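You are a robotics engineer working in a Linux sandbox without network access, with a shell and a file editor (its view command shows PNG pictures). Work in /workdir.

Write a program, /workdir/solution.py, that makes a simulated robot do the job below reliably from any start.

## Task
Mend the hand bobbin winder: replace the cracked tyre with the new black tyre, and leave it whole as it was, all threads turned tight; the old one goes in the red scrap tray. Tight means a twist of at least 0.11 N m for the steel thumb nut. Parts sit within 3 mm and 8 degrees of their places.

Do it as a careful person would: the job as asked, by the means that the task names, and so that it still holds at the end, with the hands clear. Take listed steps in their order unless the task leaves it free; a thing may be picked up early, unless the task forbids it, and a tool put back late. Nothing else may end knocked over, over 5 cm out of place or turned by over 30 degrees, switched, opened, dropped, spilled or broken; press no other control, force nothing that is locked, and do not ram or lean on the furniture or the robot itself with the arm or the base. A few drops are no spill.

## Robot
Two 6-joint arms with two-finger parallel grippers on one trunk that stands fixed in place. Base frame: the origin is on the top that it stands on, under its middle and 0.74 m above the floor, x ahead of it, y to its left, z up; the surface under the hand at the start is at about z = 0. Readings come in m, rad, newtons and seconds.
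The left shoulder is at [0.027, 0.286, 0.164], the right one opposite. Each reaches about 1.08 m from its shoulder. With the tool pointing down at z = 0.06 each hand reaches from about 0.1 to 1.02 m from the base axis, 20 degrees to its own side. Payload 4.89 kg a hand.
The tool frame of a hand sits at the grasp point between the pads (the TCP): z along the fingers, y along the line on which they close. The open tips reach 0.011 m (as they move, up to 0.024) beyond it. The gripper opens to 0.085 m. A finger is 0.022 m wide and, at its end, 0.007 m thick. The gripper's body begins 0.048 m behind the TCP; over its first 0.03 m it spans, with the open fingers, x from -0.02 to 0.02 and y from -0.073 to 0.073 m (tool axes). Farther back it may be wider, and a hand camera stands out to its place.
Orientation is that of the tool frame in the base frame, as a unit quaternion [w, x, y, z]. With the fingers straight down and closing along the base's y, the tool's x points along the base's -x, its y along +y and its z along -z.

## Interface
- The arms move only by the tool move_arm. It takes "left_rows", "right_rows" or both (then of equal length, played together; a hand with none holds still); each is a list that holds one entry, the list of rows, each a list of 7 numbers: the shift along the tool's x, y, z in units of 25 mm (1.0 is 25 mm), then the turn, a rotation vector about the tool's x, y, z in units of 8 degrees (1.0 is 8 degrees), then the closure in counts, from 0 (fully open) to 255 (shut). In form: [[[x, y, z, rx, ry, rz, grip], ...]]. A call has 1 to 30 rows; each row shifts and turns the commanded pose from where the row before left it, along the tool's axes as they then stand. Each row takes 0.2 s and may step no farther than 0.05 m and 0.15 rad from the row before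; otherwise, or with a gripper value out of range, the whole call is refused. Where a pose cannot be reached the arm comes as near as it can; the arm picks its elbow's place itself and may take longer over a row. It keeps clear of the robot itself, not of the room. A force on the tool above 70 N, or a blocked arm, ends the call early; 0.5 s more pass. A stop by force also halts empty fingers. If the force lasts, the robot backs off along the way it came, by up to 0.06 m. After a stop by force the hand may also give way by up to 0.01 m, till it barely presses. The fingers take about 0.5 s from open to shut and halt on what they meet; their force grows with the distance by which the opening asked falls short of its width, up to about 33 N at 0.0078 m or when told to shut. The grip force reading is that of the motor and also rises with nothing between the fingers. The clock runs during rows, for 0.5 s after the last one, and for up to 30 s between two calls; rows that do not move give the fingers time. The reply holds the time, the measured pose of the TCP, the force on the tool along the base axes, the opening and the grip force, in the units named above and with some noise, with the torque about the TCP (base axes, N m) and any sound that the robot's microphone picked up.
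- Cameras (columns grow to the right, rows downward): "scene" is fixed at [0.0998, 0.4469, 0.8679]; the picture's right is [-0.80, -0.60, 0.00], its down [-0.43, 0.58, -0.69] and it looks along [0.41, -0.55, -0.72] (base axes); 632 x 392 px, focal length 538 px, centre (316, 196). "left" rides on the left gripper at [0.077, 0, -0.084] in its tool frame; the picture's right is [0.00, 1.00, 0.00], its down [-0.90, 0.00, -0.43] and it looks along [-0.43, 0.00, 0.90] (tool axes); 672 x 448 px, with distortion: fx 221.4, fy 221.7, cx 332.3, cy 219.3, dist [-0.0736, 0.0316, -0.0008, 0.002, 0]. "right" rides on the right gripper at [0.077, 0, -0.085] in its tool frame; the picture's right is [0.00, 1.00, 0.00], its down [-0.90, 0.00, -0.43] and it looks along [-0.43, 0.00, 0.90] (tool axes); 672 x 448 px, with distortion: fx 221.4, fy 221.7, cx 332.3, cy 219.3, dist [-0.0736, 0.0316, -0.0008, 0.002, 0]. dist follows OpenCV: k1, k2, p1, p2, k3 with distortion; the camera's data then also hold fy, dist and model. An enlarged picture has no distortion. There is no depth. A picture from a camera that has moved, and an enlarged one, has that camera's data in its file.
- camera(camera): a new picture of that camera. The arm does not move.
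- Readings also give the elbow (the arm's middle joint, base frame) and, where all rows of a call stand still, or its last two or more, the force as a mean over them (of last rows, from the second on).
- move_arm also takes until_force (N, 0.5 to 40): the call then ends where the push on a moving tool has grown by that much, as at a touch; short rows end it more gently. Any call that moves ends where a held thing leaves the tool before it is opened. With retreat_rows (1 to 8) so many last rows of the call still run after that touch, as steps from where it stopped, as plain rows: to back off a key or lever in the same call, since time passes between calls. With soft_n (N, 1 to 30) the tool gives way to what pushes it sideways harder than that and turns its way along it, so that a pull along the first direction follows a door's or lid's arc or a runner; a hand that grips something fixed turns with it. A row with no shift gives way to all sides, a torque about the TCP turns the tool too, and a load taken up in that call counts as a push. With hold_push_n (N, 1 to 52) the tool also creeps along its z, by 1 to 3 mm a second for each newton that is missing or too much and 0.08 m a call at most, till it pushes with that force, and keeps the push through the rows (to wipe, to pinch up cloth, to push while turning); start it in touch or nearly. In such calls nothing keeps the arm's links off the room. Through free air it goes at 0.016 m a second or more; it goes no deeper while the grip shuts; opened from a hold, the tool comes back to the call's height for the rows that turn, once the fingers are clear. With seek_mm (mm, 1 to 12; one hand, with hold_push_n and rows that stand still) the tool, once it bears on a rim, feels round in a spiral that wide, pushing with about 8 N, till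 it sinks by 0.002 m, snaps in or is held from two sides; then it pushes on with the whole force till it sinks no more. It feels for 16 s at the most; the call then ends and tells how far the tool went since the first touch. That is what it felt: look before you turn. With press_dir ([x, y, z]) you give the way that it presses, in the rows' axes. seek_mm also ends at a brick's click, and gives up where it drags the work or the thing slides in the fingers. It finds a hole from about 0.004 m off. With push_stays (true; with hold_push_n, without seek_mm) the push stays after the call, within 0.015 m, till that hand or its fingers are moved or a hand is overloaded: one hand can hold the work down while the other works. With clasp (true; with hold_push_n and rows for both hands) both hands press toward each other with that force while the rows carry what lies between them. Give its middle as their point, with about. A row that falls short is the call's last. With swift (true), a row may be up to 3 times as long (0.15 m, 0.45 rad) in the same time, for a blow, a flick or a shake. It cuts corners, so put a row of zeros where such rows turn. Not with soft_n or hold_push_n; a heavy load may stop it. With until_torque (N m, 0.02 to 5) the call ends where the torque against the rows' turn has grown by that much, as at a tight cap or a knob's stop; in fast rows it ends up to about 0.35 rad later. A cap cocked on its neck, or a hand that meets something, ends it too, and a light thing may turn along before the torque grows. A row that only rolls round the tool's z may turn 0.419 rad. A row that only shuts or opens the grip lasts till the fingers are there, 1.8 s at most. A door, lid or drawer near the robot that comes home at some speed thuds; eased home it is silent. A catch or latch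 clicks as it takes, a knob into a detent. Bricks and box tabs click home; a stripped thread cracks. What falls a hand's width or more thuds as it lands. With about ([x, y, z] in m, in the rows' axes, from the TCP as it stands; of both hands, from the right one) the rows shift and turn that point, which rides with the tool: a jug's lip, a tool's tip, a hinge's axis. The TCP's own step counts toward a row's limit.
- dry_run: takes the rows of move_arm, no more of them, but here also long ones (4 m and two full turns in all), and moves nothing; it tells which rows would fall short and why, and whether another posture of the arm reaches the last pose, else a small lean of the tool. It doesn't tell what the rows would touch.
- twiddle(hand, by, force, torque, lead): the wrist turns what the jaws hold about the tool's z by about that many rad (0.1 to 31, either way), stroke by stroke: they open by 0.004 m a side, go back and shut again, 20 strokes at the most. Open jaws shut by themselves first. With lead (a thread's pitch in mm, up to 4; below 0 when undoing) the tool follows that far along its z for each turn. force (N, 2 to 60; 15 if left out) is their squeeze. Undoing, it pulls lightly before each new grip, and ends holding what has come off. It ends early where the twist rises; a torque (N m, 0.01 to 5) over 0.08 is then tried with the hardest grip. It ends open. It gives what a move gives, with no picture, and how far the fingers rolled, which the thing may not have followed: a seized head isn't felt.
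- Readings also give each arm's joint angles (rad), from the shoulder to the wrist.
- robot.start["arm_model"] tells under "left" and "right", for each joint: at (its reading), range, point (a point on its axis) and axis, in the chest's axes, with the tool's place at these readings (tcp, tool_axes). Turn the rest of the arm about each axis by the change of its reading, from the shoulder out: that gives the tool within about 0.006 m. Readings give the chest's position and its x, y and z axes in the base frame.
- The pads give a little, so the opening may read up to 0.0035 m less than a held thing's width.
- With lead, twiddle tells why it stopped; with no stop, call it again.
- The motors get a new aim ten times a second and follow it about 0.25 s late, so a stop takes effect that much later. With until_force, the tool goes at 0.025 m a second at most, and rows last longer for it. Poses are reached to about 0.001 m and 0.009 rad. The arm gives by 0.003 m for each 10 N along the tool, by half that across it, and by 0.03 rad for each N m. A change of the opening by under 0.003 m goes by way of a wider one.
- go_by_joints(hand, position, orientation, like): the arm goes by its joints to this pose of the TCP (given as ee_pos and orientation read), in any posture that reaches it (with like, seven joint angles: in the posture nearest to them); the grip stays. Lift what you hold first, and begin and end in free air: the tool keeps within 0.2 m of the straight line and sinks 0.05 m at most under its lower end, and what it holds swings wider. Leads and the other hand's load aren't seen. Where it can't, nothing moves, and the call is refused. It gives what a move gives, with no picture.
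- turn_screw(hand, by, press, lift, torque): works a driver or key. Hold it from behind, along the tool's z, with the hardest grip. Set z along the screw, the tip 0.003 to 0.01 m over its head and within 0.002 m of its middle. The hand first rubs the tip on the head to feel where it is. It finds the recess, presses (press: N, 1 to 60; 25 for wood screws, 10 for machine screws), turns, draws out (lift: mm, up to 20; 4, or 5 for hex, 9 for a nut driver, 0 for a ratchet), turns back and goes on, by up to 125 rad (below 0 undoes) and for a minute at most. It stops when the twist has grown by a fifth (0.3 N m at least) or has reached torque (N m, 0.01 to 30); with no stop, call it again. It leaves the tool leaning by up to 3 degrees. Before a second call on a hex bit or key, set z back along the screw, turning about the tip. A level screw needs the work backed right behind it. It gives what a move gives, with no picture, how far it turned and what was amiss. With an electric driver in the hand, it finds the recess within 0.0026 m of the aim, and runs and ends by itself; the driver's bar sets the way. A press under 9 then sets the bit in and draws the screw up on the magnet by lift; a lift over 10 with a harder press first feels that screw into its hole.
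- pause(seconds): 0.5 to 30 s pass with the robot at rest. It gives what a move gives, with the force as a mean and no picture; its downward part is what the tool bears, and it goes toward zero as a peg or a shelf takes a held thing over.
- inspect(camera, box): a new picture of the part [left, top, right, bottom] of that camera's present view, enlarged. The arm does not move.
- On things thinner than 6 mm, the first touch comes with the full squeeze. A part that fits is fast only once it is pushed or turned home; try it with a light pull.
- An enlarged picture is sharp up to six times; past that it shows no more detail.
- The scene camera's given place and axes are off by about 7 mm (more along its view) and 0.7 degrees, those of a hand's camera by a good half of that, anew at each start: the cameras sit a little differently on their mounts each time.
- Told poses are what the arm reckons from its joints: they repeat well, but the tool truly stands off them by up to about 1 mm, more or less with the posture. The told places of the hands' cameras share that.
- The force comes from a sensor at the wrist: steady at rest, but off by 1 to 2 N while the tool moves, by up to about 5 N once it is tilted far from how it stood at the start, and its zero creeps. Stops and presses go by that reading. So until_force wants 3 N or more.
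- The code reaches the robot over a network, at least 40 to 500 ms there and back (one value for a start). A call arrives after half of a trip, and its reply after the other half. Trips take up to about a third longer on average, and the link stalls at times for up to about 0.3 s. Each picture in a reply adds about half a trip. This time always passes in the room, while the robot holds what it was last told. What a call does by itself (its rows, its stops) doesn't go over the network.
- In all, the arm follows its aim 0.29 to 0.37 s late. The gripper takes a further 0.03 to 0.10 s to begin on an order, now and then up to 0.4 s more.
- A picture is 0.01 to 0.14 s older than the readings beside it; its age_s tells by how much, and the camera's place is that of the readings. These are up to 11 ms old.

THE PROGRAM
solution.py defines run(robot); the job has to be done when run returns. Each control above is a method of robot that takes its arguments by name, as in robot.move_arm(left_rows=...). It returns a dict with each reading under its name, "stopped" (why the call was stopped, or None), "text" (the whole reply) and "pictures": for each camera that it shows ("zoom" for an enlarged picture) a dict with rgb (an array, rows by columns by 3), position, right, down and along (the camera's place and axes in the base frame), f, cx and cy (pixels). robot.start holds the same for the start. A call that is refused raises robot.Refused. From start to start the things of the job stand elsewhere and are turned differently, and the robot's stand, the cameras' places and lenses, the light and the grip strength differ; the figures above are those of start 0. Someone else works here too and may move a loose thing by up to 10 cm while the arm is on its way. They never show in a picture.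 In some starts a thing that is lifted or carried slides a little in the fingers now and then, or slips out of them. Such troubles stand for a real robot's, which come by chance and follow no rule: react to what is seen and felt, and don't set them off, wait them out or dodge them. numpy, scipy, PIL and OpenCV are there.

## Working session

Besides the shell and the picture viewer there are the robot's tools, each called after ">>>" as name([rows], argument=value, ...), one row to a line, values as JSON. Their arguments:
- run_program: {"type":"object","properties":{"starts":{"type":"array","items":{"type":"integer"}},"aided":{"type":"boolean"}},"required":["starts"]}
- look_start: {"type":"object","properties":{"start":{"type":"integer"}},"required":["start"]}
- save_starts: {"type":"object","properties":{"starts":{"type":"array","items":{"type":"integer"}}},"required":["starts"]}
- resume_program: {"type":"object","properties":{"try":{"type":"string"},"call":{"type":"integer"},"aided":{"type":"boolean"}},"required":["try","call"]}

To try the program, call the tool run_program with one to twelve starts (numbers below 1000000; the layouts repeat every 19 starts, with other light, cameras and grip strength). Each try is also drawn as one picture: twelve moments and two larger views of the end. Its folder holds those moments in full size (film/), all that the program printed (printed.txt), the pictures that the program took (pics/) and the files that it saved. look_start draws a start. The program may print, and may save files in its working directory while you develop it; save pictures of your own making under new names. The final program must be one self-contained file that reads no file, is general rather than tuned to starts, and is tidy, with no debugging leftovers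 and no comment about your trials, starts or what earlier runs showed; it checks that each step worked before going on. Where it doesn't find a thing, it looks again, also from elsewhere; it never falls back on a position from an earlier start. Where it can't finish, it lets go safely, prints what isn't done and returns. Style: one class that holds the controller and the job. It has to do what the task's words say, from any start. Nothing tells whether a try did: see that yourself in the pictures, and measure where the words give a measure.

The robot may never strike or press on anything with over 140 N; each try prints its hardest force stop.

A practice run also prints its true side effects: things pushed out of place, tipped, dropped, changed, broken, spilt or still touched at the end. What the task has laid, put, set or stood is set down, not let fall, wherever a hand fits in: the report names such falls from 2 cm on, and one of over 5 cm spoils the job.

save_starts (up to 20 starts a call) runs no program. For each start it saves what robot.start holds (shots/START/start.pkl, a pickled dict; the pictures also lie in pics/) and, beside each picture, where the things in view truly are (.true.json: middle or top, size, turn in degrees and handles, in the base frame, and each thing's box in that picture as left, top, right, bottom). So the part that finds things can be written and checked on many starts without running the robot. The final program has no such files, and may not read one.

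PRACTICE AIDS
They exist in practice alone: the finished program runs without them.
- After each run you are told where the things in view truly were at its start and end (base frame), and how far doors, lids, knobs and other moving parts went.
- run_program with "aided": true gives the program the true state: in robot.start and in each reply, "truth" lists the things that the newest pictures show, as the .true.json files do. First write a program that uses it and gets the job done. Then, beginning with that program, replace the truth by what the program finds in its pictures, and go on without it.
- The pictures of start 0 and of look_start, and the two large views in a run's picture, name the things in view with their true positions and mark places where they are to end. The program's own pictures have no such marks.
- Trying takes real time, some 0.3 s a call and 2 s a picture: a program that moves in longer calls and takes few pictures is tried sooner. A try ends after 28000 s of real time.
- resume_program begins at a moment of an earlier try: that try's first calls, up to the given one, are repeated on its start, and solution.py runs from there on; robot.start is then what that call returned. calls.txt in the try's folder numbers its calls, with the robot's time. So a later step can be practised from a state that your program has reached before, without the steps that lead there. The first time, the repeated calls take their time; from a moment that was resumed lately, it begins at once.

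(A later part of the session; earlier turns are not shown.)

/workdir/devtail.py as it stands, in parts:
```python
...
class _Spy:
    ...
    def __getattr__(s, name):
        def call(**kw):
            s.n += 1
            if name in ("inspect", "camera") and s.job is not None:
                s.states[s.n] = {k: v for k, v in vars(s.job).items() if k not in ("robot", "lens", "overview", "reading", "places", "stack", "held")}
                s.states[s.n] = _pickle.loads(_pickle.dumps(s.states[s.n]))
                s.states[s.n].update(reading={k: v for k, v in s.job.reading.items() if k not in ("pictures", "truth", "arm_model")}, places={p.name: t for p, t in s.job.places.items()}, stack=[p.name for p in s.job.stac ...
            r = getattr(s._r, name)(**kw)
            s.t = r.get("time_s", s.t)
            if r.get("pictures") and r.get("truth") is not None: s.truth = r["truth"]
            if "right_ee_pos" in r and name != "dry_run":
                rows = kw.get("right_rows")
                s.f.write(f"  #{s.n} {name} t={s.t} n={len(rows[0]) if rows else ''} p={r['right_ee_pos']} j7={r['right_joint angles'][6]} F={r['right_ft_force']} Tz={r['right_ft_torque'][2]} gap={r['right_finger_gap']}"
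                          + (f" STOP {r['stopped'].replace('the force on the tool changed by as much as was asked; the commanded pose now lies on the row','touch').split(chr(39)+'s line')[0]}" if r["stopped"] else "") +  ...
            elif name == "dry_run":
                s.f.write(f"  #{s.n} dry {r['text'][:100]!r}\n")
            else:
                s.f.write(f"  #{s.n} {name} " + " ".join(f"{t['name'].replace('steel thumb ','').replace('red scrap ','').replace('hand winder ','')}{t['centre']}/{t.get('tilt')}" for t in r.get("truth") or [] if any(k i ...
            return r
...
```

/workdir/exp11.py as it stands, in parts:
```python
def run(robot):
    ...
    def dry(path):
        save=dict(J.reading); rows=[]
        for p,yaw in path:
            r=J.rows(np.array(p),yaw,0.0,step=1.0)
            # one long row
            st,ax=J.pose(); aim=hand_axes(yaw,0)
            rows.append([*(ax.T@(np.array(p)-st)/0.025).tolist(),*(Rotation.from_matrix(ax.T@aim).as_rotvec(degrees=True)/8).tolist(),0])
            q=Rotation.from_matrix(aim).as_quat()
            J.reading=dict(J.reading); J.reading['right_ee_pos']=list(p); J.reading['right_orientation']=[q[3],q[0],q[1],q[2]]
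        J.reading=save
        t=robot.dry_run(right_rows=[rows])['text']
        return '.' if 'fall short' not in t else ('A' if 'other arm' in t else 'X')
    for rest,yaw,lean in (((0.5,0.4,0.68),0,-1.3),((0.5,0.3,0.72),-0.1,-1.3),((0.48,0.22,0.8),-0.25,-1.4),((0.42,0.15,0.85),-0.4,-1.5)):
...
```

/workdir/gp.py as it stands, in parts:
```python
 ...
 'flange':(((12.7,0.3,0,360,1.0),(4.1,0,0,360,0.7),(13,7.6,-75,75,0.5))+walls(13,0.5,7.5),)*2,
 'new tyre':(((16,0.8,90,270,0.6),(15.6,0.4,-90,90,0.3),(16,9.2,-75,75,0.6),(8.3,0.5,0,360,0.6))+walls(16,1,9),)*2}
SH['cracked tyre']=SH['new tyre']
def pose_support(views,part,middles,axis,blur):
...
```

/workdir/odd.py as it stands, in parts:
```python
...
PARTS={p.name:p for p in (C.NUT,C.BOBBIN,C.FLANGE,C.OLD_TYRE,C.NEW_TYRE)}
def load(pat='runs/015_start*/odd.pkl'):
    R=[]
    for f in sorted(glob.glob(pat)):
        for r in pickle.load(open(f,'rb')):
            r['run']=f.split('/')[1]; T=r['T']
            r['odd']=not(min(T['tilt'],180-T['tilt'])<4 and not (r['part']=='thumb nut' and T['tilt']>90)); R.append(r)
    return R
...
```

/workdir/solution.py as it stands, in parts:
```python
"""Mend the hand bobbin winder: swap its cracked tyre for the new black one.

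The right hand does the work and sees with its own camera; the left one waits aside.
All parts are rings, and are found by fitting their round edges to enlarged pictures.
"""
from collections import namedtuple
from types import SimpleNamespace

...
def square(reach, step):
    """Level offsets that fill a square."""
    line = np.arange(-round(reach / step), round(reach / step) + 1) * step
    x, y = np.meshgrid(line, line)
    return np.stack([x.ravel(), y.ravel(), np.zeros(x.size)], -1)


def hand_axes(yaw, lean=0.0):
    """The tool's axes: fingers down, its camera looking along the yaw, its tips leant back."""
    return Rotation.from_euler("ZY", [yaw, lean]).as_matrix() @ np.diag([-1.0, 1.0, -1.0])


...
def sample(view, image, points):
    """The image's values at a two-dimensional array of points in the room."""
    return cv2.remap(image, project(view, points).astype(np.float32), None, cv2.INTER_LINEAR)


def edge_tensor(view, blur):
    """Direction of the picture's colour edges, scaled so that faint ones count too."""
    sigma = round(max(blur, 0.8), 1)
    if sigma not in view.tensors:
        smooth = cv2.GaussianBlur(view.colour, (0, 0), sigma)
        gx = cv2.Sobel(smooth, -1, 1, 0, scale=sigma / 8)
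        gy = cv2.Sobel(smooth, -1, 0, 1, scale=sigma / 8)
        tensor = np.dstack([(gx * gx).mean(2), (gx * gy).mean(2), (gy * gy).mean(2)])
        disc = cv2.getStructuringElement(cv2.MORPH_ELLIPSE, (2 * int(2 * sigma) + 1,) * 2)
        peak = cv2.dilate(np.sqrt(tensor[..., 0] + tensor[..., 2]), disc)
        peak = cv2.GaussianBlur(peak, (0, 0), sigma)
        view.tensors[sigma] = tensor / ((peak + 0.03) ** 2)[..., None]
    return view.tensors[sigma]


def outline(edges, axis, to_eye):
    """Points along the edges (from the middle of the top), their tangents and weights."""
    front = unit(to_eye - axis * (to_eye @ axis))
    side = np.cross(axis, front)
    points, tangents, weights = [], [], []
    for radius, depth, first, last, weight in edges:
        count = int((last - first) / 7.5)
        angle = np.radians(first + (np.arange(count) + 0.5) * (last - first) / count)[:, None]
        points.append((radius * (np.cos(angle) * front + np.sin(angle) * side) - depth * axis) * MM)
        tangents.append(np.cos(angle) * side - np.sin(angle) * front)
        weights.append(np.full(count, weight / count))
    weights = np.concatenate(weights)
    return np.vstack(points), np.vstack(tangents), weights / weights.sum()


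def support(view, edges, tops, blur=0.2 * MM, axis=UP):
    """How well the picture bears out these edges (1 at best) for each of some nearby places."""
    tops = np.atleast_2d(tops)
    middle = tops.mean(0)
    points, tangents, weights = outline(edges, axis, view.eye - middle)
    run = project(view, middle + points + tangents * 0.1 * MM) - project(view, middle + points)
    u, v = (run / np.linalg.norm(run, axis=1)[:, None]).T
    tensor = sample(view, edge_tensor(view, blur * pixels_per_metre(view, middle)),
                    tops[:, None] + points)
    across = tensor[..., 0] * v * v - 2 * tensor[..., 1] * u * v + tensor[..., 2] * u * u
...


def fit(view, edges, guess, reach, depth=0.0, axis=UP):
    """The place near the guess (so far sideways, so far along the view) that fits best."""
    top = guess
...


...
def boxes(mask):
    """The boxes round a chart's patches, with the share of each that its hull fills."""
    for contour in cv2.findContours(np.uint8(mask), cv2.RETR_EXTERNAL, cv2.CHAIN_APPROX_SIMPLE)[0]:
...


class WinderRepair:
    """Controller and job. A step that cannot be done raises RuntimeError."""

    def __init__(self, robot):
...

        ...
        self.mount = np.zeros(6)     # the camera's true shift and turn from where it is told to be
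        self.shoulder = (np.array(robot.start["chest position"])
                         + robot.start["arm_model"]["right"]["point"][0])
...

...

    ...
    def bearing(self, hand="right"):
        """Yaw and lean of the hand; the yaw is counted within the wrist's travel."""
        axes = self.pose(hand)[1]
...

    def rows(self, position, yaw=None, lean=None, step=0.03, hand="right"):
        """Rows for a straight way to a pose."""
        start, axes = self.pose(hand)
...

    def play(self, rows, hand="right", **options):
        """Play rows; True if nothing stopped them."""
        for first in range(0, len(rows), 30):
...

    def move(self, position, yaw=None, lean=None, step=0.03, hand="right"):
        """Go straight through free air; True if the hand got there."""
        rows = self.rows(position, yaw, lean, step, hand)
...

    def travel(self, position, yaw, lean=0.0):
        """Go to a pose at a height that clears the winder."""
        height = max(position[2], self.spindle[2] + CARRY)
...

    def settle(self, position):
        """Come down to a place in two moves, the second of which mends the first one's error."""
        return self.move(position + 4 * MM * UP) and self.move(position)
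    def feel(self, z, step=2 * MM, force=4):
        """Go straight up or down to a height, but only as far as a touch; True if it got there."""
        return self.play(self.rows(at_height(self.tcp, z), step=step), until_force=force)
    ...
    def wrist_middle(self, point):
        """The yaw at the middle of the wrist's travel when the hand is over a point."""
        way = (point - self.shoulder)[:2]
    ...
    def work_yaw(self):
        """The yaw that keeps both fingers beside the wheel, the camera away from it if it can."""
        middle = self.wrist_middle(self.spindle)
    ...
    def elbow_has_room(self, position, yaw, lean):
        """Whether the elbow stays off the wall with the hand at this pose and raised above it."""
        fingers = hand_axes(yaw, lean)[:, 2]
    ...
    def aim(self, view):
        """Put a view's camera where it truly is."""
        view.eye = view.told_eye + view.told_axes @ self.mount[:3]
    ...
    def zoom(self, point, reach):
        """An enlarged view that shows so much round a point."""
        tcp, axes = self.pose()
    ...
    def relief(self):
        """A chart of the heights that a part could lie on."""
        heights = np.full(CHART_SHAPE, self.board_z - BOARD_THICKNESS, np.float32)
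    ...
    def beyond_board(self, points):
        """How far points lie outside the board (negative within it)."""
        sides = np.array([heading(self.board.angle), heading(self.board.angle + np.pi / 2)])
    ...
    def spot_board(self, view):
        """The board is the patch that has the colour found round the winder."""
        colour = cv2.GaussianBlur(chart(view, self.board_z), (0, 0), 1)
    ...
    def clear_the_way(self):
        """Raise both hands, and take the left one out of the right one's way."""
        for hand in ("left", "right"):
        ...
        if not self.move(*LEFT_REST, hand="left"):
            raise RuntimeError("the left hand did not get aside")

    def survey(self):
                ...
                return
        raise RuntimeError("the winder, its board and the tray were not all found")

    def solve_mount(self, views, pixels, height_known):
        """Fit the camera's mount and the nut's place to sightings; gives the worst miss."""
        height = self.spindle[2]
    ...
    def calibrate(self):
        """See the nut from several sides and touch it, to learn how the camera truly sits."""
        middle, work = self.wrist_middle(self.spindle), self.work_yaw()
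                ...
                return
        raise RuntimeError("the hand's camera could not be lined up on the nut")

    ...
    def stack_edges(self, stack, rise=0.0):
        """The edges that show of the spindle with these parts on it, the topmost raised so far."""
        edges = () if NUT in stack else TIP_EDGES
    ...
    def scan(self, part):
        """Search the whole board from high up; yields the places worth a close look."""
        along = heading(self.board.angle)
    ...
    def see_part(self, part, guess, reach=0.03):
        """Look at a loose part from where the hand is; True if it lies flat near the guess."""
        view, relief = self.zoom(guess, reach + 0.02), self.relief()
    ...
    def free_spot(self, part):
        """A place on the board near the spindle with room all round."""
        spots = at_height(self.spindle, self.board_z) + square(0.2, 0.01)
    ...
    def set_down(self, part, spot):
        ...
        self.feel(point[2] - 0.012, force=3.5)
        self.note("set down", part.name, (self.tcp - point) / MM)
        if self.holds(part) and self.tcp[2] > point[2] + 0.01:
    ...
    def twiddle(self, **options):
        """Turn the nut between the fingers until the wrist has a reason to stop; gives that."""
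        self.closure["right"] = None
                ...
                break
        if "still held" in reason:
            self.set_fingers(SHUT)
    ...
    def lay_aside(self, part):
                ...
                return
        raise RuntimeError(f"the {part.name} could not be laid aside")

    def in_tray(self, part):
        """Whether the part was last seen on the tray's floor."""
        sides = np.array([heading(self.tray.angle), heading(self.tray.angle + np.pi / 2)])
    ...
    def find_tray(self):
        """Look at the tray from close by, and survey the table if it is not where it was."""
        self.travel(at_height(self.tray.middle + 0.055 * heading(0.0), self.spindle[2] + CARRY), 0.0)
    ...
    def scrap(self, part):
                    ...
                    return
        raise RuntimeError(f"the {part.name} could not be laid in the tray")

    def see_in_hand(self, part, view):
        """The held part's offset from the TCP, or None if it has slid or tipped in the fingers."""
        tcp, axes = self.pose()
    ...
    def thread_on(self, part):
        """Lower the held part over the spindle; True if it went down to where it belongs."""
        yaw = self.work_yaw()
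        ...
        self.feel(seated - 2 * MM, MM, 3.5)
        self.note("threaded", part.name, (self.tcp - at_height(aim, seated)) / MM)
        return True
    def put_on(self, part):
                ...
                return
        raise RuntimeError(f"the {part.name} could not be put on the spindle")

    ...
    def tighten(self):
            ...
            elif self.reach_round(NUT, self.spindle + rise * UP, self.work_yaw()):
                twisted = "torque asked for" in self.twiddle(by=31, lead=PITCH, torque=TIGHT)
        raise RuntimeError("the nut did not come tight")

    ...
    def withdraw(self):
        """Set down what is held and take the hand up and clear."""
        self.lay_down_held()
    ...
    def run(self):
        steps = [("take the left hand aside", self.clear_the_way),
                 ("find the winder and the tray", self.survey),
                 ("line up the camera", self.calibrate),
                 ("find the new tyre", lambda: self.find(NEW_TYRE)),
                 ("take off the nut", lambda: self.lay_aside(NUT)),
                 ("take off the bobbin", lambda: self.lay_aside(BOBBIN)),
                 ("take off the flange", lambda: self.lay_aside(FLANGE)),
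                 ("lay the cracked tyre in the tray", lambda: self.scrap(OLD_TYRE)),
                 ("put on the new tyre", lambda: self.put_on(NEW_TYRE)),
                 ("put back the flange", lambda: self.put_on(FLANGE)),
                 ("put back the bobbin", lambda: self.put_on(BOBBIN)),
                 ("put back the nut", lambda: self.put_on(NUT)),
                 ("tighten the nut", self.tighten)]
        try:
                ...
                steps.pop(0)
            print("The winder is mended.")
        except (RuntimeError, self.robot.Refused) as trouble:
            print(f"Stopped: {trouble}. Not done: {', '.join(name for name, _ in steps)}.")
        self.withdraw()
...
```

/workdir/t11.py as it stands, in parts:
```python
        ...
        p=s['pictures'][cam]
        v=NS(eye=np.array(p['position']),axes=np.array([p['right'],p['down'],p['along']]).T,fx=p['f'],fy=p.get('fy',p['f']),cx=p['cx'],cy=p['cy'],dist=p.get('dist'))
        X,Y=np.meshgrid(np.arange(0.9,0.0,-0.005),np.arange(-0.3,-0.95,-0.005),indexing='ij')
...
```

View /workdir/pics/m.png

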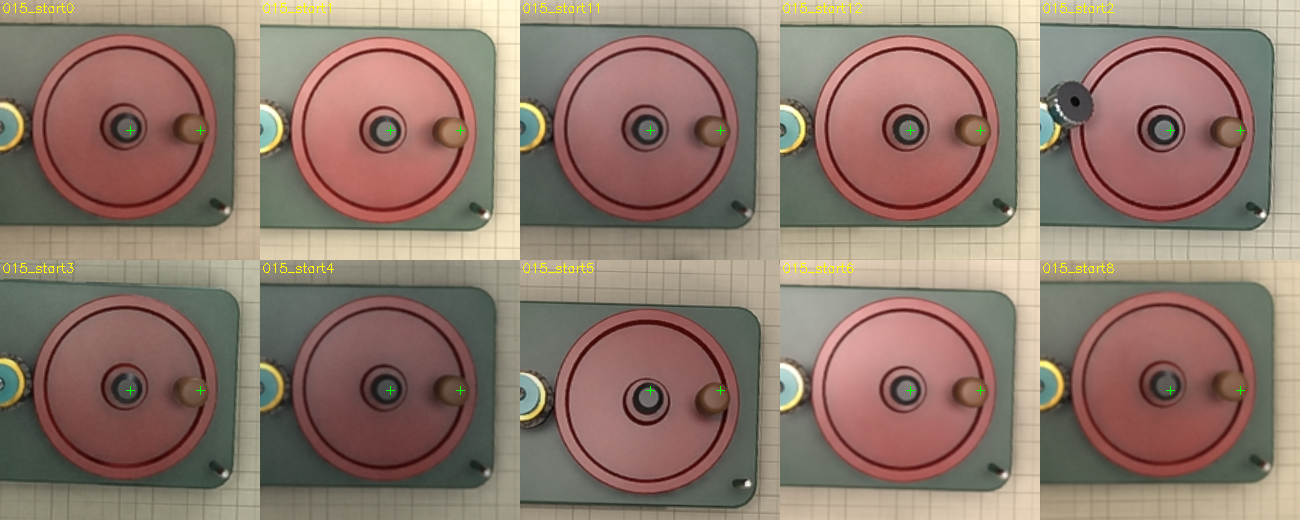

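```bash
cd /workdir && cp core.py core_v3.py && cat > core.py <<'E'
"""Mend the hand bobbin winder: swap its cracked tyre for the new black one.

The right hand does the work and sees with its own camera; the left one waits aside.
All parts are rings, and are found by fitting their round edges to enlarged pictures.
A part's place is that of the middle of its top; for a tilted part, where that would be
if it were turned level about its middle.
"""
from collections import namedtuple
from types import SimpleNamespace

import cv2
import numpy as np
from scipy.optimize import least_squares
from scipy.spatial.transform import Rotation

MM = 0.001
UP = np.array([0.0, 0.0, 1.0])

# width, height: the part's size.  thickness: height of its widest portion.
# seat: depth of its top under the tight nut's top.  bore: radius of its hole.
# hold: how far beyond the TCP its top lies in the fingers.
# tint: log(red / green) and log(blue / green) of its top.
# edges: arcs round its axis as (radius in mm, depth under the top in mm,
# first and last angle in degrees with 0 toward the camera, weight).
Part = namedtuple("Part", "name width height thickness seat bore hold tint mottled edges")
NEUTRAL, TEAL, BRASS = (-0.04, 0.06), (-0.35, 0.06), (0.0, -0.3)
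NUT = Part("thumb nut", *np.array([23.6, 14, 10, 0, 2.7, 14]) * MM, NEUTRAL, False,
           ((2.73, 0.0, 0, 360, 1.2), (10.9, 0.0, 0, 360, 1.0),
            (11.6, 1.1, -100, 100, 0.4), (11.6, 9.0, -70, 70, 0.3)))
BOBBIN = Part("bobbin", *np.array([20.3, 11.5, 11.5, 14.5, 3.6, 14.5]) * MM, TEAL, False,
              ((10.1, 0.0, 0, 360, 1.0), (3.6, 0.0, 0, 360, 0.6),
               (3.05, 0.5, 0, 360, 0.4), (10.15, 11.5, -75, 75, 0.5)))
FLANGE = Part("flange", *np.array([25.5, 8, 8, 26, 4.1, 17]) * MM, BRASS, False,
              ((12.4, 0.0, 0, 360, 1.0), (4.1, 0.0, 0, 360, 0.8),
               (13.0, 0.6, -90, 90, 0.4), (13.0, 7.4, -75, 75, 0.5)))
OLD_TYRE = Part("cracked tyre", *np.array([31.5, 10, 10, 35, 9, 15]) * MM, NEUTRAL, True,
                ((16.0, 0.8, 90, 270, 1.0), (16.0, 9.2, -75, 75, 1.0),
                 (8.0, 1.0, -80, 80, 0.4), (9.0, 0.0, 0, 360, 0.3)))
NEW_TYRE = OLD_TYRE._replace(name="new tyre", mottled=False)

# The nut alone has two different faces: these are its edges when it lies anyhow.
NUT_OVER = ((2.75, 0.0, 0, 360, 0.7), (11.0, 0.0, 0, 360, 0.3),
            (12.0, 0.8, 0, 360, 0.7), (12.0, 9.5, -75, 75, 0.4))
NUT_UNDER = ((3.0, -3.5, 0, 360, 0.7), (7.0, -4.0, 0, 360, 0.5), (7.0, 0.0, -80, 80, 0.3),
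             (11.8, 0.5, 0, 360, 0.8), (12.0, 9.5, -75, 75, 0.4),
             (7.0, (-4.0, 0.0), -88, -88, 0.08), (7.0, (-4.0, 0.0), 88, 88, 0.08))

# What stays on the winder; depths count from the tight nut's top.
TIP_EDGES = ((1.5, 3.0, 0, 360, 0.5), (2.5, 4.0, 90, 270, 0.4))
HUB_EDGES = ((6.5, 34.2, -140, 140, 0.5), (7.5, 35.2, -120, 120, 0.5))
PULLEY_EDGES = ((13.0, 45.5, -110, 110, 0.7),)
TIP_DEPTH = 3 * MM
# Pulley, spindle, axle cap and crank knob as (way from the spindle, depth, radius).
FIXTURES = np.array([(0, 45, 13), (0, 3, 5), (66, 15, 12), (99, 7, 10)]) * MM
NUT_OVER_BOARD = 70.5 * MM
NUT_RISE = 6 * MM            # from tight to where the nut leaves its thread
PITCH = 0.8                  # mm
TIGHT = 0.2                  # N m; well over the twist asked for, well under what strips
WHEEL_RADIUS = 50 * MM
WHEEL_TO_SPINDLE = 66.3 * MM
BASE_SIZE, WHEEL_OFF_MIDDLE = (0.19, 0.115), 0.03
TRAY_SIZE = (0.11, 0.09)
BOARD_THICKNESS = 9 * MM
BASE_TOP, WHEEL_DISH, TRAY_FLOOR, TRAY_RIM = 19 * MM, 33 * MM, 4 * MM, 22 * MM  # over the board
LEAFLET_SLOPE = 1.35         # it leans back from the board's far edge

FINGER_REACH = 23.8 * MM     # of the shut fingers beyond the TCP
FINGER_WIDTH = 22 * MM
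UPPER_ARM, FOREARM, WRIST_LINK, HAND_LENGTH = 0.425, 0.392, 0.1, 0.242
WRIST_OFFSET = 0.134         # how far the hand hangs to the left of the arm's plane
ELBOW_ROOM = 0.555           # right of the board's middle; beyond that comes the wall
LEANS = (0.0, 0.27, -0.27, 0.55, -0.55, 0.8)  # a negative lean lowers the camera
SHUT = 255
CARRY = 35 * MM              # height of the TCP over the nut when the hand travels
LEFT_REST = (np.array([0.42, 0.15, 0.85]), -0.4, -1.5)  # keeps its shoulder clear of the board
SURVEY_HEIGHT, SURVEY_LEAN = 0.38, 0.12
SURVEY_PLACES = ((0.33, -0.08), (0.33, 0.1), (0.35, -0.25), (0.45, -0.08))

# Charts are rasters of the table seen from above: rows run along x, columns along y.
CELL = 2 * MM
CHART_CORNER = np.array([0.0, -0.8])
CHART_SHAPE = (400, 800)
CHART_POINTS = np.stack(np.indices(CHART_SHAPE), -1) * CELL + CHART_CORNER

# Least edge support: of a thing that is there, of one that surely lies flat, of a fitted pose.
SEEN, FLAT, POSED = 0.22, 0.47, 0.28
TRIES = 5


def unit(vector):
    return vector / np.linalg.norm(vector)


def heading(angle):
    return np.array([np.cos(angle), np.sin(angle), 0.0])


def wrap(angle, near=0.0):
    return near + (angle - near + np.pi) % (2 * np.pi) - np.pi


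def at_height(point, z):
    return np.array([point[0], point[1], z])


def grid(*lines):
    return np.stack(np.meshgrid(*lines), -1).reshape(-1, len(lines))


def square(reach, step):
    """Level offsets that fill a square."""
    line = np.arange(-round(reach / step), round(reach / step) + 1) * step
    return grid(line, line, [0.0])


# ---- The hand's geometry

def hand_axes(yaw, lean=0.0):
    """The tool's axes: fingers down, its camera looking along the yaw, its tips leant back."""
    return Rotation.from_euler("ZY", [yaw, lean]).as_matrix() @ np.diag([-1.0, 1.0, -1.0])


def hand_points(width):
    """Points on the fingers, body, wrist and camera of the hand opened for a part."""
    finger = grid((-11, 0, 11), np.array([7, 14]) + width / 2 / MM, (22, 5, -12))
    return np.vstack([finger, finger * (1, -1, 1), grid((-20, 20), range(-72, 73, 12), [-48]),
                      grid((-45, 45), range(-36, 37, 12), (-85, -130, -220)),
                      grid([100], range(-24, 25, 12), [-75])]) * MM


def sag(part, axis):
    """How much farther a tilted part reaches down from its middle than a level one."""
    return part.width / 2 * np.hypot(axis[0], axis[1]) + part.thickness / 2 * (abs(axis[2]) - 1)


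def grasp_point(part, top, axis, yaw, lean):
    """Where the TCP stands when the fingers hold a part, their lower corners off the floor."""
    corner = max(FINGER_WIDTH / 2 * abs(np.sin(lean)) - sag(part, axis), 0.0)
    tips = top - (FINGER_REACH - part.hold) * UP + corner * (UP - np.sign(lean) * heading(yaw))
    return tips - FINGER_REACH * hand_axes(yaw, lean)[:, 2]


def grasp_kind(part, axis, yaw, lean):
    """A grasp's awkwardness, the fingers' span in it, and the lean that then levels the part.

    It goes across the rim, or else across the faces, which only serves to move the part.
    """
    tilt = np.arctan2(axis @ heading(yaw), axis[2])
    askew = (axis @ heading(yaw + np.pi / 2)) ** 2
    if askew < 0.5:
        return 2 * askew + 0.3 * abs(lean - tilt), part.width, lean - tilt
    return 2.5 - 2 * askew + 0.3 * abs(lean), part.height, lean


# ---- Fitting edges to pictures

def project(view, points):
    ray = (points - view.eye) @ view.axes
    depth = np.maximum(ray[..., 2], MM)
    x, y = ray[..., 0] / depth, ray[..., 1] / depth
    if view.dist is not None:
        k1, k2, p1, p2, k3 = view.dist
        r2 = x * x + y * y
        gain = 1 + r2 * (k1 + r2 * (k2 + r2 * k3))
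        x, y = (x * gain + 2 * p1 * x * y + p2 * (r2 + 2 * x * x),
                y * gain + p1 * (r2 + 2 * y * y) + 2 * p2 * x * y)
    return np.stack([view.fx * x + view.cx, view.fy * y + view.cy], -1)


def pixels_per_metre(view, point):
    return view.fx / max((point - view.eye) @ view.axes[:, 2], 0.03)


def sample(view, image, points):
    """The image's values at a two-dimensional array of points in the room."""
    return cv2.remap(image, project(view, points).astype(np.float32), None, cv2.INTER_LINEAR)


def edge_tensor(view, blur):
    """Direction of the picture's colour edges, scaled so that faint ones count too."""
    sigma = round(max(blur, 0.8), 1)
    if sigma not in view.tensors:
        smooth = cv2.GaussianBlur(view.colour, (0, 0), sigma)
        gx = cv2.Sobel(smooth, -1, 1, 0, scale=sigma / 8)
        gy = cv2.Sobel(smooth, -1, 0, 1, scale=sigma / 8)
        tensor = np.dstack([(gx * gx).mean(2), (gx * gy).mean(2), (gy * gy).mean(2)])
        disc = cv2.getStructuringElement(cv2.MORPH_ELLIPSE, (2 * int(2 * sigma) + 1,) * 2)
        peak = cv2.dilate(np.sqrt(tensor[..., 0] + tensor[..., 2]), disc)
        peak = cv2.GaussianBlur(peak, (0, 0), sigma)
        view.tensors[sigma] = tensor / ((peak + 0.03) ** 2)[..., None]
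    return view.tensors[sigma]


def lowered(edges, depth):
    return tuple((r, d + depth / MM, *rest) for r, d, *rest in edges)


def outline(edges, axis, to_eye):
    """Points along the edges (from the middle of the top), their tangents and weights.

    An edge with two depths and one angle is the straight side of a drum.
    """
    front = unit(to_eye - axis * (to_eye @ axis))
    side = np.cross(axis, front)
    points, tangents, weights = [], [], []
    for radius, depth, first, last, weight in edges:
        count = max(int((last - first) / 7.5), 6)
        share = (np.arange(count)[:, None] + 0.5) / count
        angle = np.radians(first + share * (last - first))
        cos, sin = np.cos(angle), np.sin(angle)
        depths = depth if first < last else depth[0] + share * (depth[1] - depth[0])
        points.append((radius * (cos * front + sin * side) - depths * axis) * MM)
        tangents.append(cos * side - sin * front if first < last else np.tile(axis, (count, 1)))
        weights.append(np.full(count, weight / count))
    return np.vstack(points), np.vstack(tangents), np.concatenate(weights)


def support(view, edges, tops, blur=0.2 * MM, axis=UP):
    """How well the picture bears out these edges (1 at best) for each of some nearby places."""
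    tops = np.atleast_2d(tops)
    middle = tops.mean(0)
    points, tangents, weights = outline(edges, axis, view.eye - middle)
    run = project(view, middle + points + tangents * 0.1 * MM) - project(view, middle + points)
    length = np.linalg.norm(run, axis=1) + 1e-9
    u, v = np.float32(run / length[:, None]).T
    tensor = sample(view, edge_tensor(view, blur * pixels_per_metre(view, middle)),
                    tops[:, None] + points)
    across = tensor[..., 0] * (v * v) - tensor[..., 1] * (2 * u * v) + tensor[..., 2] * (u * u)
    along = tensor[..., 0] + tensor[..., 2] - across
    strength = np.sqrt(np.maximum(across, 0)) - np.sqrt(np.maximum(along, 0))
    return strength @ (weights * length) / (weights @ length)


def fit(view, edges, guess, reach, depth=0.0, axis=UP):
    """The place near the guess (so far sideways, so far along the view) that fits best."""
    top = guess
    stages = ((reach, 0.6 * MM, depth, 4 * MM, 0.45 * MM),
              (0.9 * MM, 0.15 * MM, min(depth, 4 * MM), MM, 0.2 * MM),
              (0.16 * MM, 0.04 * MM, 0.0, MM, 0.2 * MM))
    for span, step, depth_span, depth_step, blur in stages:
        ray, found = unit(top - view.eye), []
        count = round(depth_span / depth_step)
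        for shift in np.arange(-count, count + 1) * depth_step:
            tops = top + shift * ray + square(span, step)
            scores = support(view, edges, tops, blur, axis)
            found.append((scores.max(), tops[scores.argmax()]))
        score, top = max(found, key=lambda pair: pair[0])
    return top, score


def pose_support(views, part, middles, axis, blur):
    """How well the views bear out a part with this axis, for each of some nearby middles."""
    sides = tuple((part.width / 2 / MM, (0.5, part.thickness / MM - 0.5), angle, angle, 0.2)
                  for angle in (-88, 88))
    total = 0.0
    for view in views:
        from_top = axis @ (view.eye - middles.mean(0)) > 0
        face = axis if from_top else -axis
        edges = part.edges if part != NUT else NUT_OVER if from_top else NUT_UNDER
        total += support(view, edges + sides, middles + face * part.thickness / 2, blur, face)
    return total / len(views)


def polish(views, part, middle, axis, steps):
    """Climb to the best pose nearby; gives its score, middle and axis."""
    for step in np.repeat(steps, 3) * MM:
        one = unit(np.cross(axis, (0.3, 0.5, 0.1))) * step / (7 * MM)
        other = np.cross(axis, one)
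        middles, found = middle + grid(*[(-step, 0, step)] * 3), []
        for turned in map(unit, axis + np.array([0 * one, one, -one, other, -other])):
            scores = pose_support(views, part, middles, turned, 0.15 * MM + 0.45 * step)
            found.append((scores.max(), middles[scores.argmax()], turned))
        score, middle, axis = max(found, key=lambda pose: pose[0])
    return score, middle, axis


def fit_pose(views, part, guess, reach, vacant):
    """The score, middle and axis of a part that lies anyhow at a vacant place near the guess."""
    heights = np.arange(0.995, -1 if part == NUT else 0, -0.01)
    axes = [z * UP + np.sqrt(1 - z * z) * heading(2.4 * k) for k, z in enumerate(heights)]
    middles, found = guess + square(reach, 1.5 * MM), []
    for view in views[:2]:
        for axis in axes:
            scores = pose_support([view], part, middles, axis, 0.8 * MM)
            for _ in range(2):
                middle = middles[scores.argmax()]
                scores[np.linalg.norm(middles - middle, axis=1) < 8 * MM] = -1
                line = middle + np.arange(-30, 31, 1.5)[:, None] * MM * unit(view.eye - middle)
                in_depth = pose_support(views, part, line, axis, 0.8 * MM)
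                if vacant(line[in_depth.argmax()]):
                    found.append((in_depth.max(), line[in_depth.argmax()], axis))
    found.sort(key=lambda pose: -pose[0])
    found = [polish(views, part, middle, axis, (1, 0.5)) for _, middle, axis in found[:12]]
    _, middle, axis = max((pose for pose in found if vacant(pose[1])),
                          key=lambda pose: pose[0], default=(0.0, guess, UP))
    score, middle, axis = max((polish(views, part, middle, way, (0.5, 0.3)) for way in (axis, -axis)),
                              key=lambda pose: pose[0])
    return score * vacant(middle), middle, -axis if axis[2] < 0 and part != NUT else axis


# ---- Charts

def chart(view, z):
    """The picture's colours laid out on a surface of this height."""
    return sample(view, view.colour, np.dstack([CHART_POINTS, np.full(CHART_SHAPE, z)]))


def cell_of(points):
    cells = np.rint((np.asarray(points)[..., :2] - CHART_CORNER) / CELL).astype(int)
    cells = np.clip(cells, 0, np.array(CHART_SHAPE) - 1)
    return cells[..., 0], cells[..., 1]


def paint_disc(raster, middle, radius, value):
    row, column = cell_of(middle)
    cv2.circle(raster, (int(column), int(row)), round(radius / CELL), float(value), -1)


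def paint_box(raster, middle, angle, size, value):
    along, across = heading(angle) * size[0] / 2, heading(angle + np.pi / 2) * size[1] / 2
    corners = [middle + along + across, middle + along - across,
               middle - along - across, middle - along + across]
    cv2.fillConvexPoly(raster, np.int32(cell_of(corners)[::-1]).T.copy(), float(value))


def boxes(mask):
    """The boxes round a chart's patches, with the share of each that its hull fills."""
    for contour in cv2.findContours(np.uint8(mask), cv2.RETR_EXTERNAL, cv2.CHAIN_APPROX_SIMPLE)[0]:
        hull = cv2.convexHull(contour)
        corners = cv2.boxPoints(cv2.minAreaRect(hull))[:, ::-1] * CELL + CHART_CORNER
        short, long = sorted((corners[1] - corners[0], corners[2] - corners[1]), key=np.linalg.norm)
        size = np.linalg.norm([long, short], axis=1)
        if size[1] > 0.04:
            yield SimpleNamespace(middle=at_height(corners.mean(0), 0.0), size=size,
                                  angle=np.arctan2(long[1], long[0]),
                                  fill=cv2.contourArea(hull) * CELL ** 2 / size.prod())


class WinderRepair:
    """Controller and job. A step that cannot be done raises RuntimeError."""

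    def __init__(self, robot):
        self.robot = robot
        self.reading = robot.start
        self.closure = {"left": 0, "right": 0}
        self.grasp = None            # the part that the fingers are round, and how it sits there
        self.balked = []             # yaws at which the part in question could not be taken

        picture, (tcp, axes) = robot.start["pictures"]["right"], self.pose()
        self.lens = picture
        self.lens_place = axes.T @ (np.array(picture["position"]) - tcp)
        self.lens_axes = axes.T @ np.array([picture["right"], picture["down"], picture["along"]]).T
        self.mount = np.zeros(6)     # the camera's true shift and turn from where it is told to be
        self.shoulder = (np.array(robot.start["chest position"])
                         + robot.start["arm_model"]["right"]["point"][0])
        self.white = None            # colour of the plain table, which carries the light's cast

        self.spindle = None          # where the tight nut's top belongs
        self.facing = None           # direction from the spindle to the wheel
        self.board = self.tray = self.overview = None
        self.stack = [OLD_TYRE, FLANGE, BOBBIN, NUT]
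        self.places = {}             # where each loose part was last seen
        self.blocked = []            # places where something stood in a part's way down

    # ---- The arms

    def pose(self, hand="right"):
        w, x, y, z = self.reading[hand + "_orientation"]
        return np.array(self.reading[hand + "_ee_pos"]), Rotation.from_quat([x, y, z, w]).as_matrix()

    @property
    def tcp(self):
        return self.pose()[0]

    def bearing(self, hand="right"):
        """Yaw and lean of the hand; the yaw is counted within the wrist's travel."""
        axes = self.pose(hand)[1]
        yaw = wrap(np.arctan2(-axes[0, 1], axes[1, 1]), self.reading[hand + "_joint angles"][0])
        return yaw, np.arctan2(-axes[:, 2] @ heading(yaw), -axes[2, 2])

    def rows(self, position, yaw=None, lean=None, step=0.03, hand="right"):
        """Rows for a straight way to a pose."""
        start, axes = self.pose(hand)
        before = np.array(self.bearing(hand))
        after = np.array([before[0] if yaw is None else yaw, before[1] if lean is None else lean])
        count = int(max(np.linalg.norm(position - start) / step,
                        np.linalg.norm(after - before) / 0.14)) + 1
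        rows = []
        for share in np.arange(1, count + 1) / count:
            aim = hand_axes(*(before + share * (after - before)))
            shift = axes.T @ (position - start) / count
            turn = Rotation.from_matrix(axes.T @ aim).as_rotvec(degrees=True)
            rows.append([*(shift / 0.025).tolist(), *(turn / 8).tolist(), self.closure[hand]])
            axes = aim
        return rows

    def play(self, rows, hand="right", **options):
        """Play rows; True if nothing stopped them."""
        for first in range(0, len(rows), 30):
            self.reading = self.robot.move_arm(**{hand + "_rows": [rows[first:first + 30]]}, **options)
            if self.reading["stopped"]:
                return False
        return True

    def move(self, position, yaw=None, lean=None, step=0.03, hand="right"):
        """Go straight through free air; True if the hand got there."""
        rows = self.rows(position, yaw, lean, step, hand)
        done = self.play(rows + [[0] * 6 + [self.closure[hand]]], hand)
        return done and np.linalg.norm(self.pose(hand)[0] - position) < 4 * MM

    def travel(self, position, yaw, lean=0.0):
        """Go to a pose at a height that clears the winder."""
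        height = max(position[2], self.carry_z)
        if self.tcp[2] < self.carry_z - 3 * MM and not self.move(at_height(self.tcp, self.carry_z)):
            return False
        return self.move(at_height(position, height), yaw, lean)

    def settle(self, position):
        """Come down to a place in two moves, the second of which mends the first one's error."""
        return self.move(position + 4 * MM * UP) and self.move(position)

    def feel(self, z, step, force):
        """Go straight up or down to a height, but only as far as a touch; True if it got there."""
        return self.play(self.rows(at_height(self.tcp, z), step=step), until_force=force)

    def set_fingers(self, closure):
        if closure != self.closure["right"]:
            self.closure["right"] = closure
            self.play([[0] * 6 + [closure]])

    def open_to(self, gap):
        self.set_fingers(int(np.clip(253 - gap / MM * 2.95, 0, SHUT)))
        self.grasp = None

    def holds(self):
        """Whether the shut fingers stand as wide as the part that they went round."""
        return (self.grasp is not None and self.closure["right"] == SHUT
                and -3.5 * MM < self.reading["right_finger_gap"] - self.grasp.span < 2 * MM)

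    def wrist_middle(self, point):
        """The yaw at the middle of the wrist's travel when the hand is over a point."""
        way = (point - self.shoulder)[:2]
        return np.arctan2(way[1], way[0]) - np.arcsin(min(WRIST_OFFSET / np.linalg.norm(way), 1.0))

    def work_yaw(self):
        """The yaw that keeps both fingers beside the wheel, the camera away from it if it can."""
        middle = self.wrist_middle(self.spindle)
        yaw = wrap(self.facing, middle)
        return yaw if abs(yaw - middle) < 2.6 else wrap(self.facing + np.pi, middle)

    def elbow_has_room(self, position, yaw, lean):
        """Whether the elbow stays off the wall with the hand at this pose and raised above it."""
        fingers = hand_axes(yaw, lean)[:, 2]
        for z in (position[2], self.carry_z):
            wrist = at_height(position, z) - HAND_LENGTH * fingers
            turn = self.wrist_middle(wrist)
            link = WRIST_LINK * unit(np.cross(fingers, heading(turn + np.pi / 2)))
            out, up = np.array([heading(turn), UP]) @ (wrist - link - self.shoulder)
            span = np.hypot(out, up)
            bend = (UPPER_ARM ** 2 + span ** 2 - FOREARM ** 2) / (2 * UPPER_ARM * span)
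            rise = np.arctan2(up, out) + np.arccos(np.clip(bend, -1, 1))
            y = self.shoulder[1] + UPPER_ARM * np.cos(rise) * np.sin(turn)
            if y < self.board.middle[1] - ELBOW_ROOM:
                return False
        return True

    def in_reach(self, position, yaw, lean):
        if not self.elbow_has_room(position, yaw, lean):
            return False
        rows = self.rows(position, yaw, lean, step=1.0)
        return "fall short" not in self.robot.dry_run(right_rows=[rows[:30]])["text"]

    # ---- The camera

    def aim(self, view):
        """Put a view's camera where it truly is."""
        view.eye = view.told_eye + view.told_axes @ self.mount[:3]
        view.axes = view.told_axes @ Rotation.from_rotvec(self.mount[3:]).as_matrix()
        return view

    def view_of(self, picture):
        return self.aim(SimpleNamespace(
            colour=np.log(picture["rgb"].astype(np.float32) + 12), tensors={}, tcp=self.tcp,
            told_eye=np.array(picture["position"]),
            told_axes=np.array([picture["right"], picture["down"], picture["along"]]).T,
            fx=picture["f"], fy=picture.get("fy", picture["f"]), cx=picture["cx"], cy=picture["cy"],
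            dist=picture.get("dist")))

    def look(self):
        return self.view_of(self.robot.camera(camera="right")["pictures"]["right"])

    def zoom(self, point, reach):
        """An enlarged view that shows so much round a point."""
        tcp, axes = self.pose()
        view = self.view_of(self.lens)
        view.told_eye, view.told_axes = tcp + axes @ self.lens_place, axes @ self.lens_axes
        self.aim(view)
        size = np.array(view.colour.shape[1::-1])
        half = np.clip(reach * pixels_per_metre(view, point), 38, size[1] / 2) * size / size[1]
        middle = np.clip(project(view, point), half, size - half)
        box = [int(v) for v in np.concatenate([middle - half, middle + half])]
        return self.view_of(self.robot.inspect(camera="right", box=box)["pictures"]["zoom"])

    def looks_like(self, part, view, top):
        """Whether the level ring at this place has the part's colour and pattern."""
        angles = np.linspace(0, 2 * np.pi, 72, endpoint=False)
        radii = np.linspace(part.bore + MM, part.width / 2 - 2 * MM, 5)
        points = top + radii[:, None, None] * np.array([heading(a) for a in angles])
        blur = max(0.3 * MM * pixels_per_metre(view, top), 0.5)
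        colour = sample(view, cv2.GaussianBlur(view.colour, (0, 0), blur), points) - self.white
        tint = np.median((colour - colour[..., 1:2])[..., ::2], (0, 1))
        light = colour.mean(2)
        mottled = np.mean(np.abs(light - np.roll(light, 2, 1))) > 0.1
        self.note("colour", part.name, tint, np.mean(np.abs(light - np.roll(light, 2, 1))))
        nearest = min((NEUTRAL, TEAL, BRASS), key=lambda known: np.linalg.norm(tint - known))
        return nearest == part.tint and (part not in (OLD_TYRE, NEW_TYRE) or mottled == part.mottled)

    def note(self, *things):
        pass

    # ---- The table

    @property
    def board_z(self):
        return self.spindle[2] - NUT_OVER_BOARD

    @property
    def carry_z(self):
        return self.spindle[2] + CARRY

    @property
    def wheel(self):
        return self.spindle + WHEEL_TO_SPINDLE * heading(self.facing)

    def relief(self):
        """A chart of the heights that a part could lie on."""
        heights = np.full(CHART_SHAPE, self.board_z - BOARD_THICKNESS, np.float32)
        paint_box(heights, self.board.middle, self.board.angle, self.board.size, self.board_z)
        for inset, level in ((0.0, TRAY_RIM), (8 * MM, TRAY_FLOOR)):
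            paint_box(heights, self.tray.middle, self.tray.angle, np.array(TRAY_SIZE) - inset,
                      self.board_z + level)
        paint_box(heights, self.wheel - WHEEL_OFF_MIDDLE * heading(self.facing), self.facing,
                  BASE_SIZE, self.board_z + BASE_TOP)
        paint_disc(heights, self.wheel, WHEEL_RADIUS, self.board_z + WHEEL_DISH)
        return heights

    def round_things(self, but):
        """Top and radius of each round thing that stands about, but for one part."""
        return ([(self.spindle + way * heading(self.facing) - depth * UP, radius)
                 for way, depth, radius in FIXTURES]
                + [(self.spindle - part.seat * UP, part.width / 2) for part in self.stack]
                + [(top, part.width / 2) for part, top in self.places.items() if part != but])

    def obstacles(self, but):
        """A chart of the heights of all that stands about, but for one part."""
        heights = self.relief()
        for top, radius in sorted(self.round_things(but), key=lambda thing: thing[0][2]):
            paint_disc(heights, top, radius, top[2])
        behind = CHART_POINTS[..., 0] - self.board.middle[0] - self.board.size[1] / 2
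        return np.maximum(heights, np.float32(LEAFLET_SLOPE * (behind - 0.01)))

    def beyond_board(self, points):
        """How far points lie outside the board (negative within it)."""
        sides = np.array([heading(self.board.angle), heading(self.board.angle + np.pi / 2)])
        return (np.abs((points - self.board.middle) @ sides.T) - self.board.size / 2).max(-1)

    def red_things(self, view, z):
        colour = chart(view, z) - self.white
        red, blue = colour[..., 0] - colour[..., 1], colour[..., 2] - colour[..., 1]
        for least in (0.18, 0.3, 0.12, 0.5):
            mask = np.uint8((red > least) & (np.abs(blue) < 0.2))
            yield from boxes(cv2.morphologyEx(mask, cv2.MORPH_CLOSE, np.ones((3, 3), np.uint8)))

    def spot_tray(self, view):
        for thing in self.red_things(view, self.board_z + TRAY_RIM):
            if thing.fill > 0.92 and np.abs(thing.size - TRAY_SIZE - 0.005).max() < 0.015:
                self.tray = thing
                return True
        return False

    def spot_winder(self, view):
        """Find the red wheel, then the spindle beside it unless the wheel is where it was."""
        nut_z = BOARD_THICKNESS + NUT_OVER_BOARD if self.spindle is None else self.spindle[2]
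        for thing in self.red_things(view, nut_z - NUT_OVER_BOARD + WHEEL_DISH):
            if thing.fill > 0.87 or np.abs(thing.size - 2 * WHEEL_RADIUS).max() > 0.012:
                continue
            if self.mount.any() and np.linalg.norm((thing.middle - self.wheel)[:2]) < 0.01:
                return True
            close = self.zoom(at_height(thing.middle, nut_z), 0.095)
            ways = [heading(angle) for angle in np.radians(np.arange(0, 360, 12))]
            top, score = max((fit(close, self.stack_edges(self.stack),
                                  at_height(thing.middle + WHEEL_TO_SPINDLE * way, nut_z), 9 * MM)
                              for way in ways), key=lambda pair: pair[1])
            self.note("winder", thing.middle, top, score)
            if score > 0.8 * SEEN:
                way = thing.middle - top
                self.spindle, self.facing = top, np.arctan2(way[1], way[0])
                return True
        return False

    def spot_board(self, view):
        """The board is the patch that has the colour found round the winder."""
        colour = cv2.GaussianBlur(chart(view, self.board_z), (0, 0), 1)
        hue = colour - colour.mean(2, keepdims=True)
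        ring = self.wheel + 0.135 * np.array([heading(a) for a in np.arange(0, 2 * np.pi, 0.05)])
        alike = np.linalg.norm(hue - np.median(hue[cell_of(ring)], 0), axis=2) < 0.025
        alike = cv2.morphologyEx(np.uint8(alike), cv2.MORPH_OPEN, np.ones((7, 7), np.uint8))
        self.board = max(boxes(alike), key=lambda box: box.size.prod(), default=self.board)
        return self.board is not None

    def clear_the_way(self):
        """Raise both hands, and take the left one out of the right one's way."""
        for hand in ("left", "right"):
            start = self.pose(hand)[0]
            self.move(at_height(start, max(SURVEY_HEIGHT, start[2])), hand=hand)
        if not self.move(*LEFT_REST, hand="left"):
            raise RuntimeError("the left hand did not get aside")

    def survey(self):
        """Find the winder, the board and the tray from high up; gives the view, or None."""
        self.move(at_height(self.tcp, max(self.tcp[2], 0.12)))
        for place in SURVEY_PLACES:
            self.move(at_height(place, SURVEY_HEIGHT), 0.0, SURVEY_LEAN)
            view = self.look()
            self.white = np.median(view.colour, (0, 1))
            if self.spot_winder(view) and self.spot_board(view) and self.spot_tray(view):
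                return view
        return None

    def look_round(self):
        self.overview = self.survey()
        if self.overview is None:
            raise RuntimeError("the winder, its board and the tray were not all found")

    def touch_nut(self):
        """The height of the nut's top as the shut fingers feel it, or None."""
        self.travel(at_height(self.spindle, self.carry_z), self.work_yaw())
        self.set_fingers(SHUT)
        touched = not self.feel(self.spindle[2] + FINGER_REACH - 8 * MM, MM, 3.5)
        height = self.tcp[2] - FINGER_REACH
        self.move(at_height(self.spindle, self.carry_z))
        return height if touched else None

    def solve_mount(self, views, pixels, height_known):
        """Fit the camera's mount and the nut's place to sightings; gives the worst miss."""
        height = self.spindle[2]

        def misses(values):
            self.mount, nut = values[:6], values[6:]
            seen = [(project(self.aim(view), nut) - pixel) / pixels_per_metre(view, nut)
                    for view, pixel in zip(views, pixels)]
            return np.concatenate([np.ravel(seen) / (0.1 * MM), self.mount[:3] / (4 * MM),
                                   self.mount[3:] / 0.007,
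                                   [(nut[2] - height) / ((0.01 if height_known else 2) * MM)]])

        best = least_squares(misses, np.concatenate([self.mount, self.spindle]), x_scale=MM).x
        self.spindle = best[6:]
        return np.abs(misses(best)[:2 * len(views)]).max() * 0.1 * MM

    def calibrate(self):
        """See the nut from several sides and touch it, to learn how the camera truly sits."""
        for attempt in range(3):
            self.mount = np.zeros(6)
            self.open_to(0.06)
            if attempt:
                self.look_round()
            middle, work = self.wrist_middle(self.spindle), self.work_yaw()
            views, pixels = [], []
            turn = 1.9 + 0.2 * attempt
            for yaw, height in ((work, 0.1), (middle + turn, 0.04), (middle - turn, 0.04), (work, 0.04)):
                self.move(self.spindle + height * UP, yaw, 0.0)
                view = self.zoom(self.spindle, 0.04)
                top, score = fit(view, NUT.edges, self.spindle, 0.022, 0.016)
                self.note("sighting", top, score)
                if score > SEEN:
                    views.append(view)
                    pixels.append(project(view, top))
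                    self.solve_mount(views, pixels, False)
            height = self.touch_nut() if len(views) == 4 else None
            if height is None:
                continue
            self.spindle[2] = height
            self.solve_mount(views, pixels, True)
            pixels = [project(view, fit(view, NUT.edges, self.spindle, 2 * MM)[0]) for view in views]
            miss = self.solve_mount(views, pixels, True)
            self.note("mount", self.mount / MM, self.spindle, miss / MM)
            if miss < 0.6 * MM:
                self.spot_board(self.aim(self.overview))
                self.spot_tray(self.overview)
                return
        raise RuntimeError("the hand's camera could not be lined up on the nut")

    # ---- The spindle

    def stack_edges(self, stack, rise=0.0):
        """The edges that show of the spindle with these parts on it, the topmost raised so far."""
        edges = () if NUT in stack else TIP_EDGES
        if len(stack) < 2:
            edges += HUB_EDGES if stack else HUB_EDGES + PULLEY_EDGES
        for part in stack[:-1]:
            edges += lowered([(r, d, -75, 75, 0.3) for r, d, first, _, _ in part.edges
                              if r > 10 and first < 0], part.seat)
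        return edges + (lowered(stack[-1].edges, stack[-1].seat - rise) if stack else ())

    def see_spindle(self, view, stack, reach=8 * MM, rise=0.0):
        """Find the spindle anew; True if it is seen with these parts on it."""
        top, score = fit(view, self.stack_edges(stack, rise), self.spindle, reach)
        if stack:
            score = min(score, support(view, stack[-1].edges, top - (stack[-1].seat - rise) * UP)[0])
        self.note("spindle", [p.name for p in stack], top, score, rise / MM)
        if score > SEEN:
            self.spindle = top
        return score > SEEN

    def check_spindle(self, part):
        """Look whether the part is seated on the spindle, and keep the stack's list true."""
        others = [other for other in self.stack if other != part]
        rises = (NUT_RISE - MM, 2.5 * MM, 0.0) if part == NUT else (0.0,)
        for attempt in range(4):
            if attempt == 2:
                self.survey()
            self.open_to(part.width + 0.012)
            self.travel(at_height(self.spindle, self.carry_z + attempt % 2 * 0.04), self.work_yaw())
            view = self.zoom(self.spindle - 0.02 * UP, 0.04)
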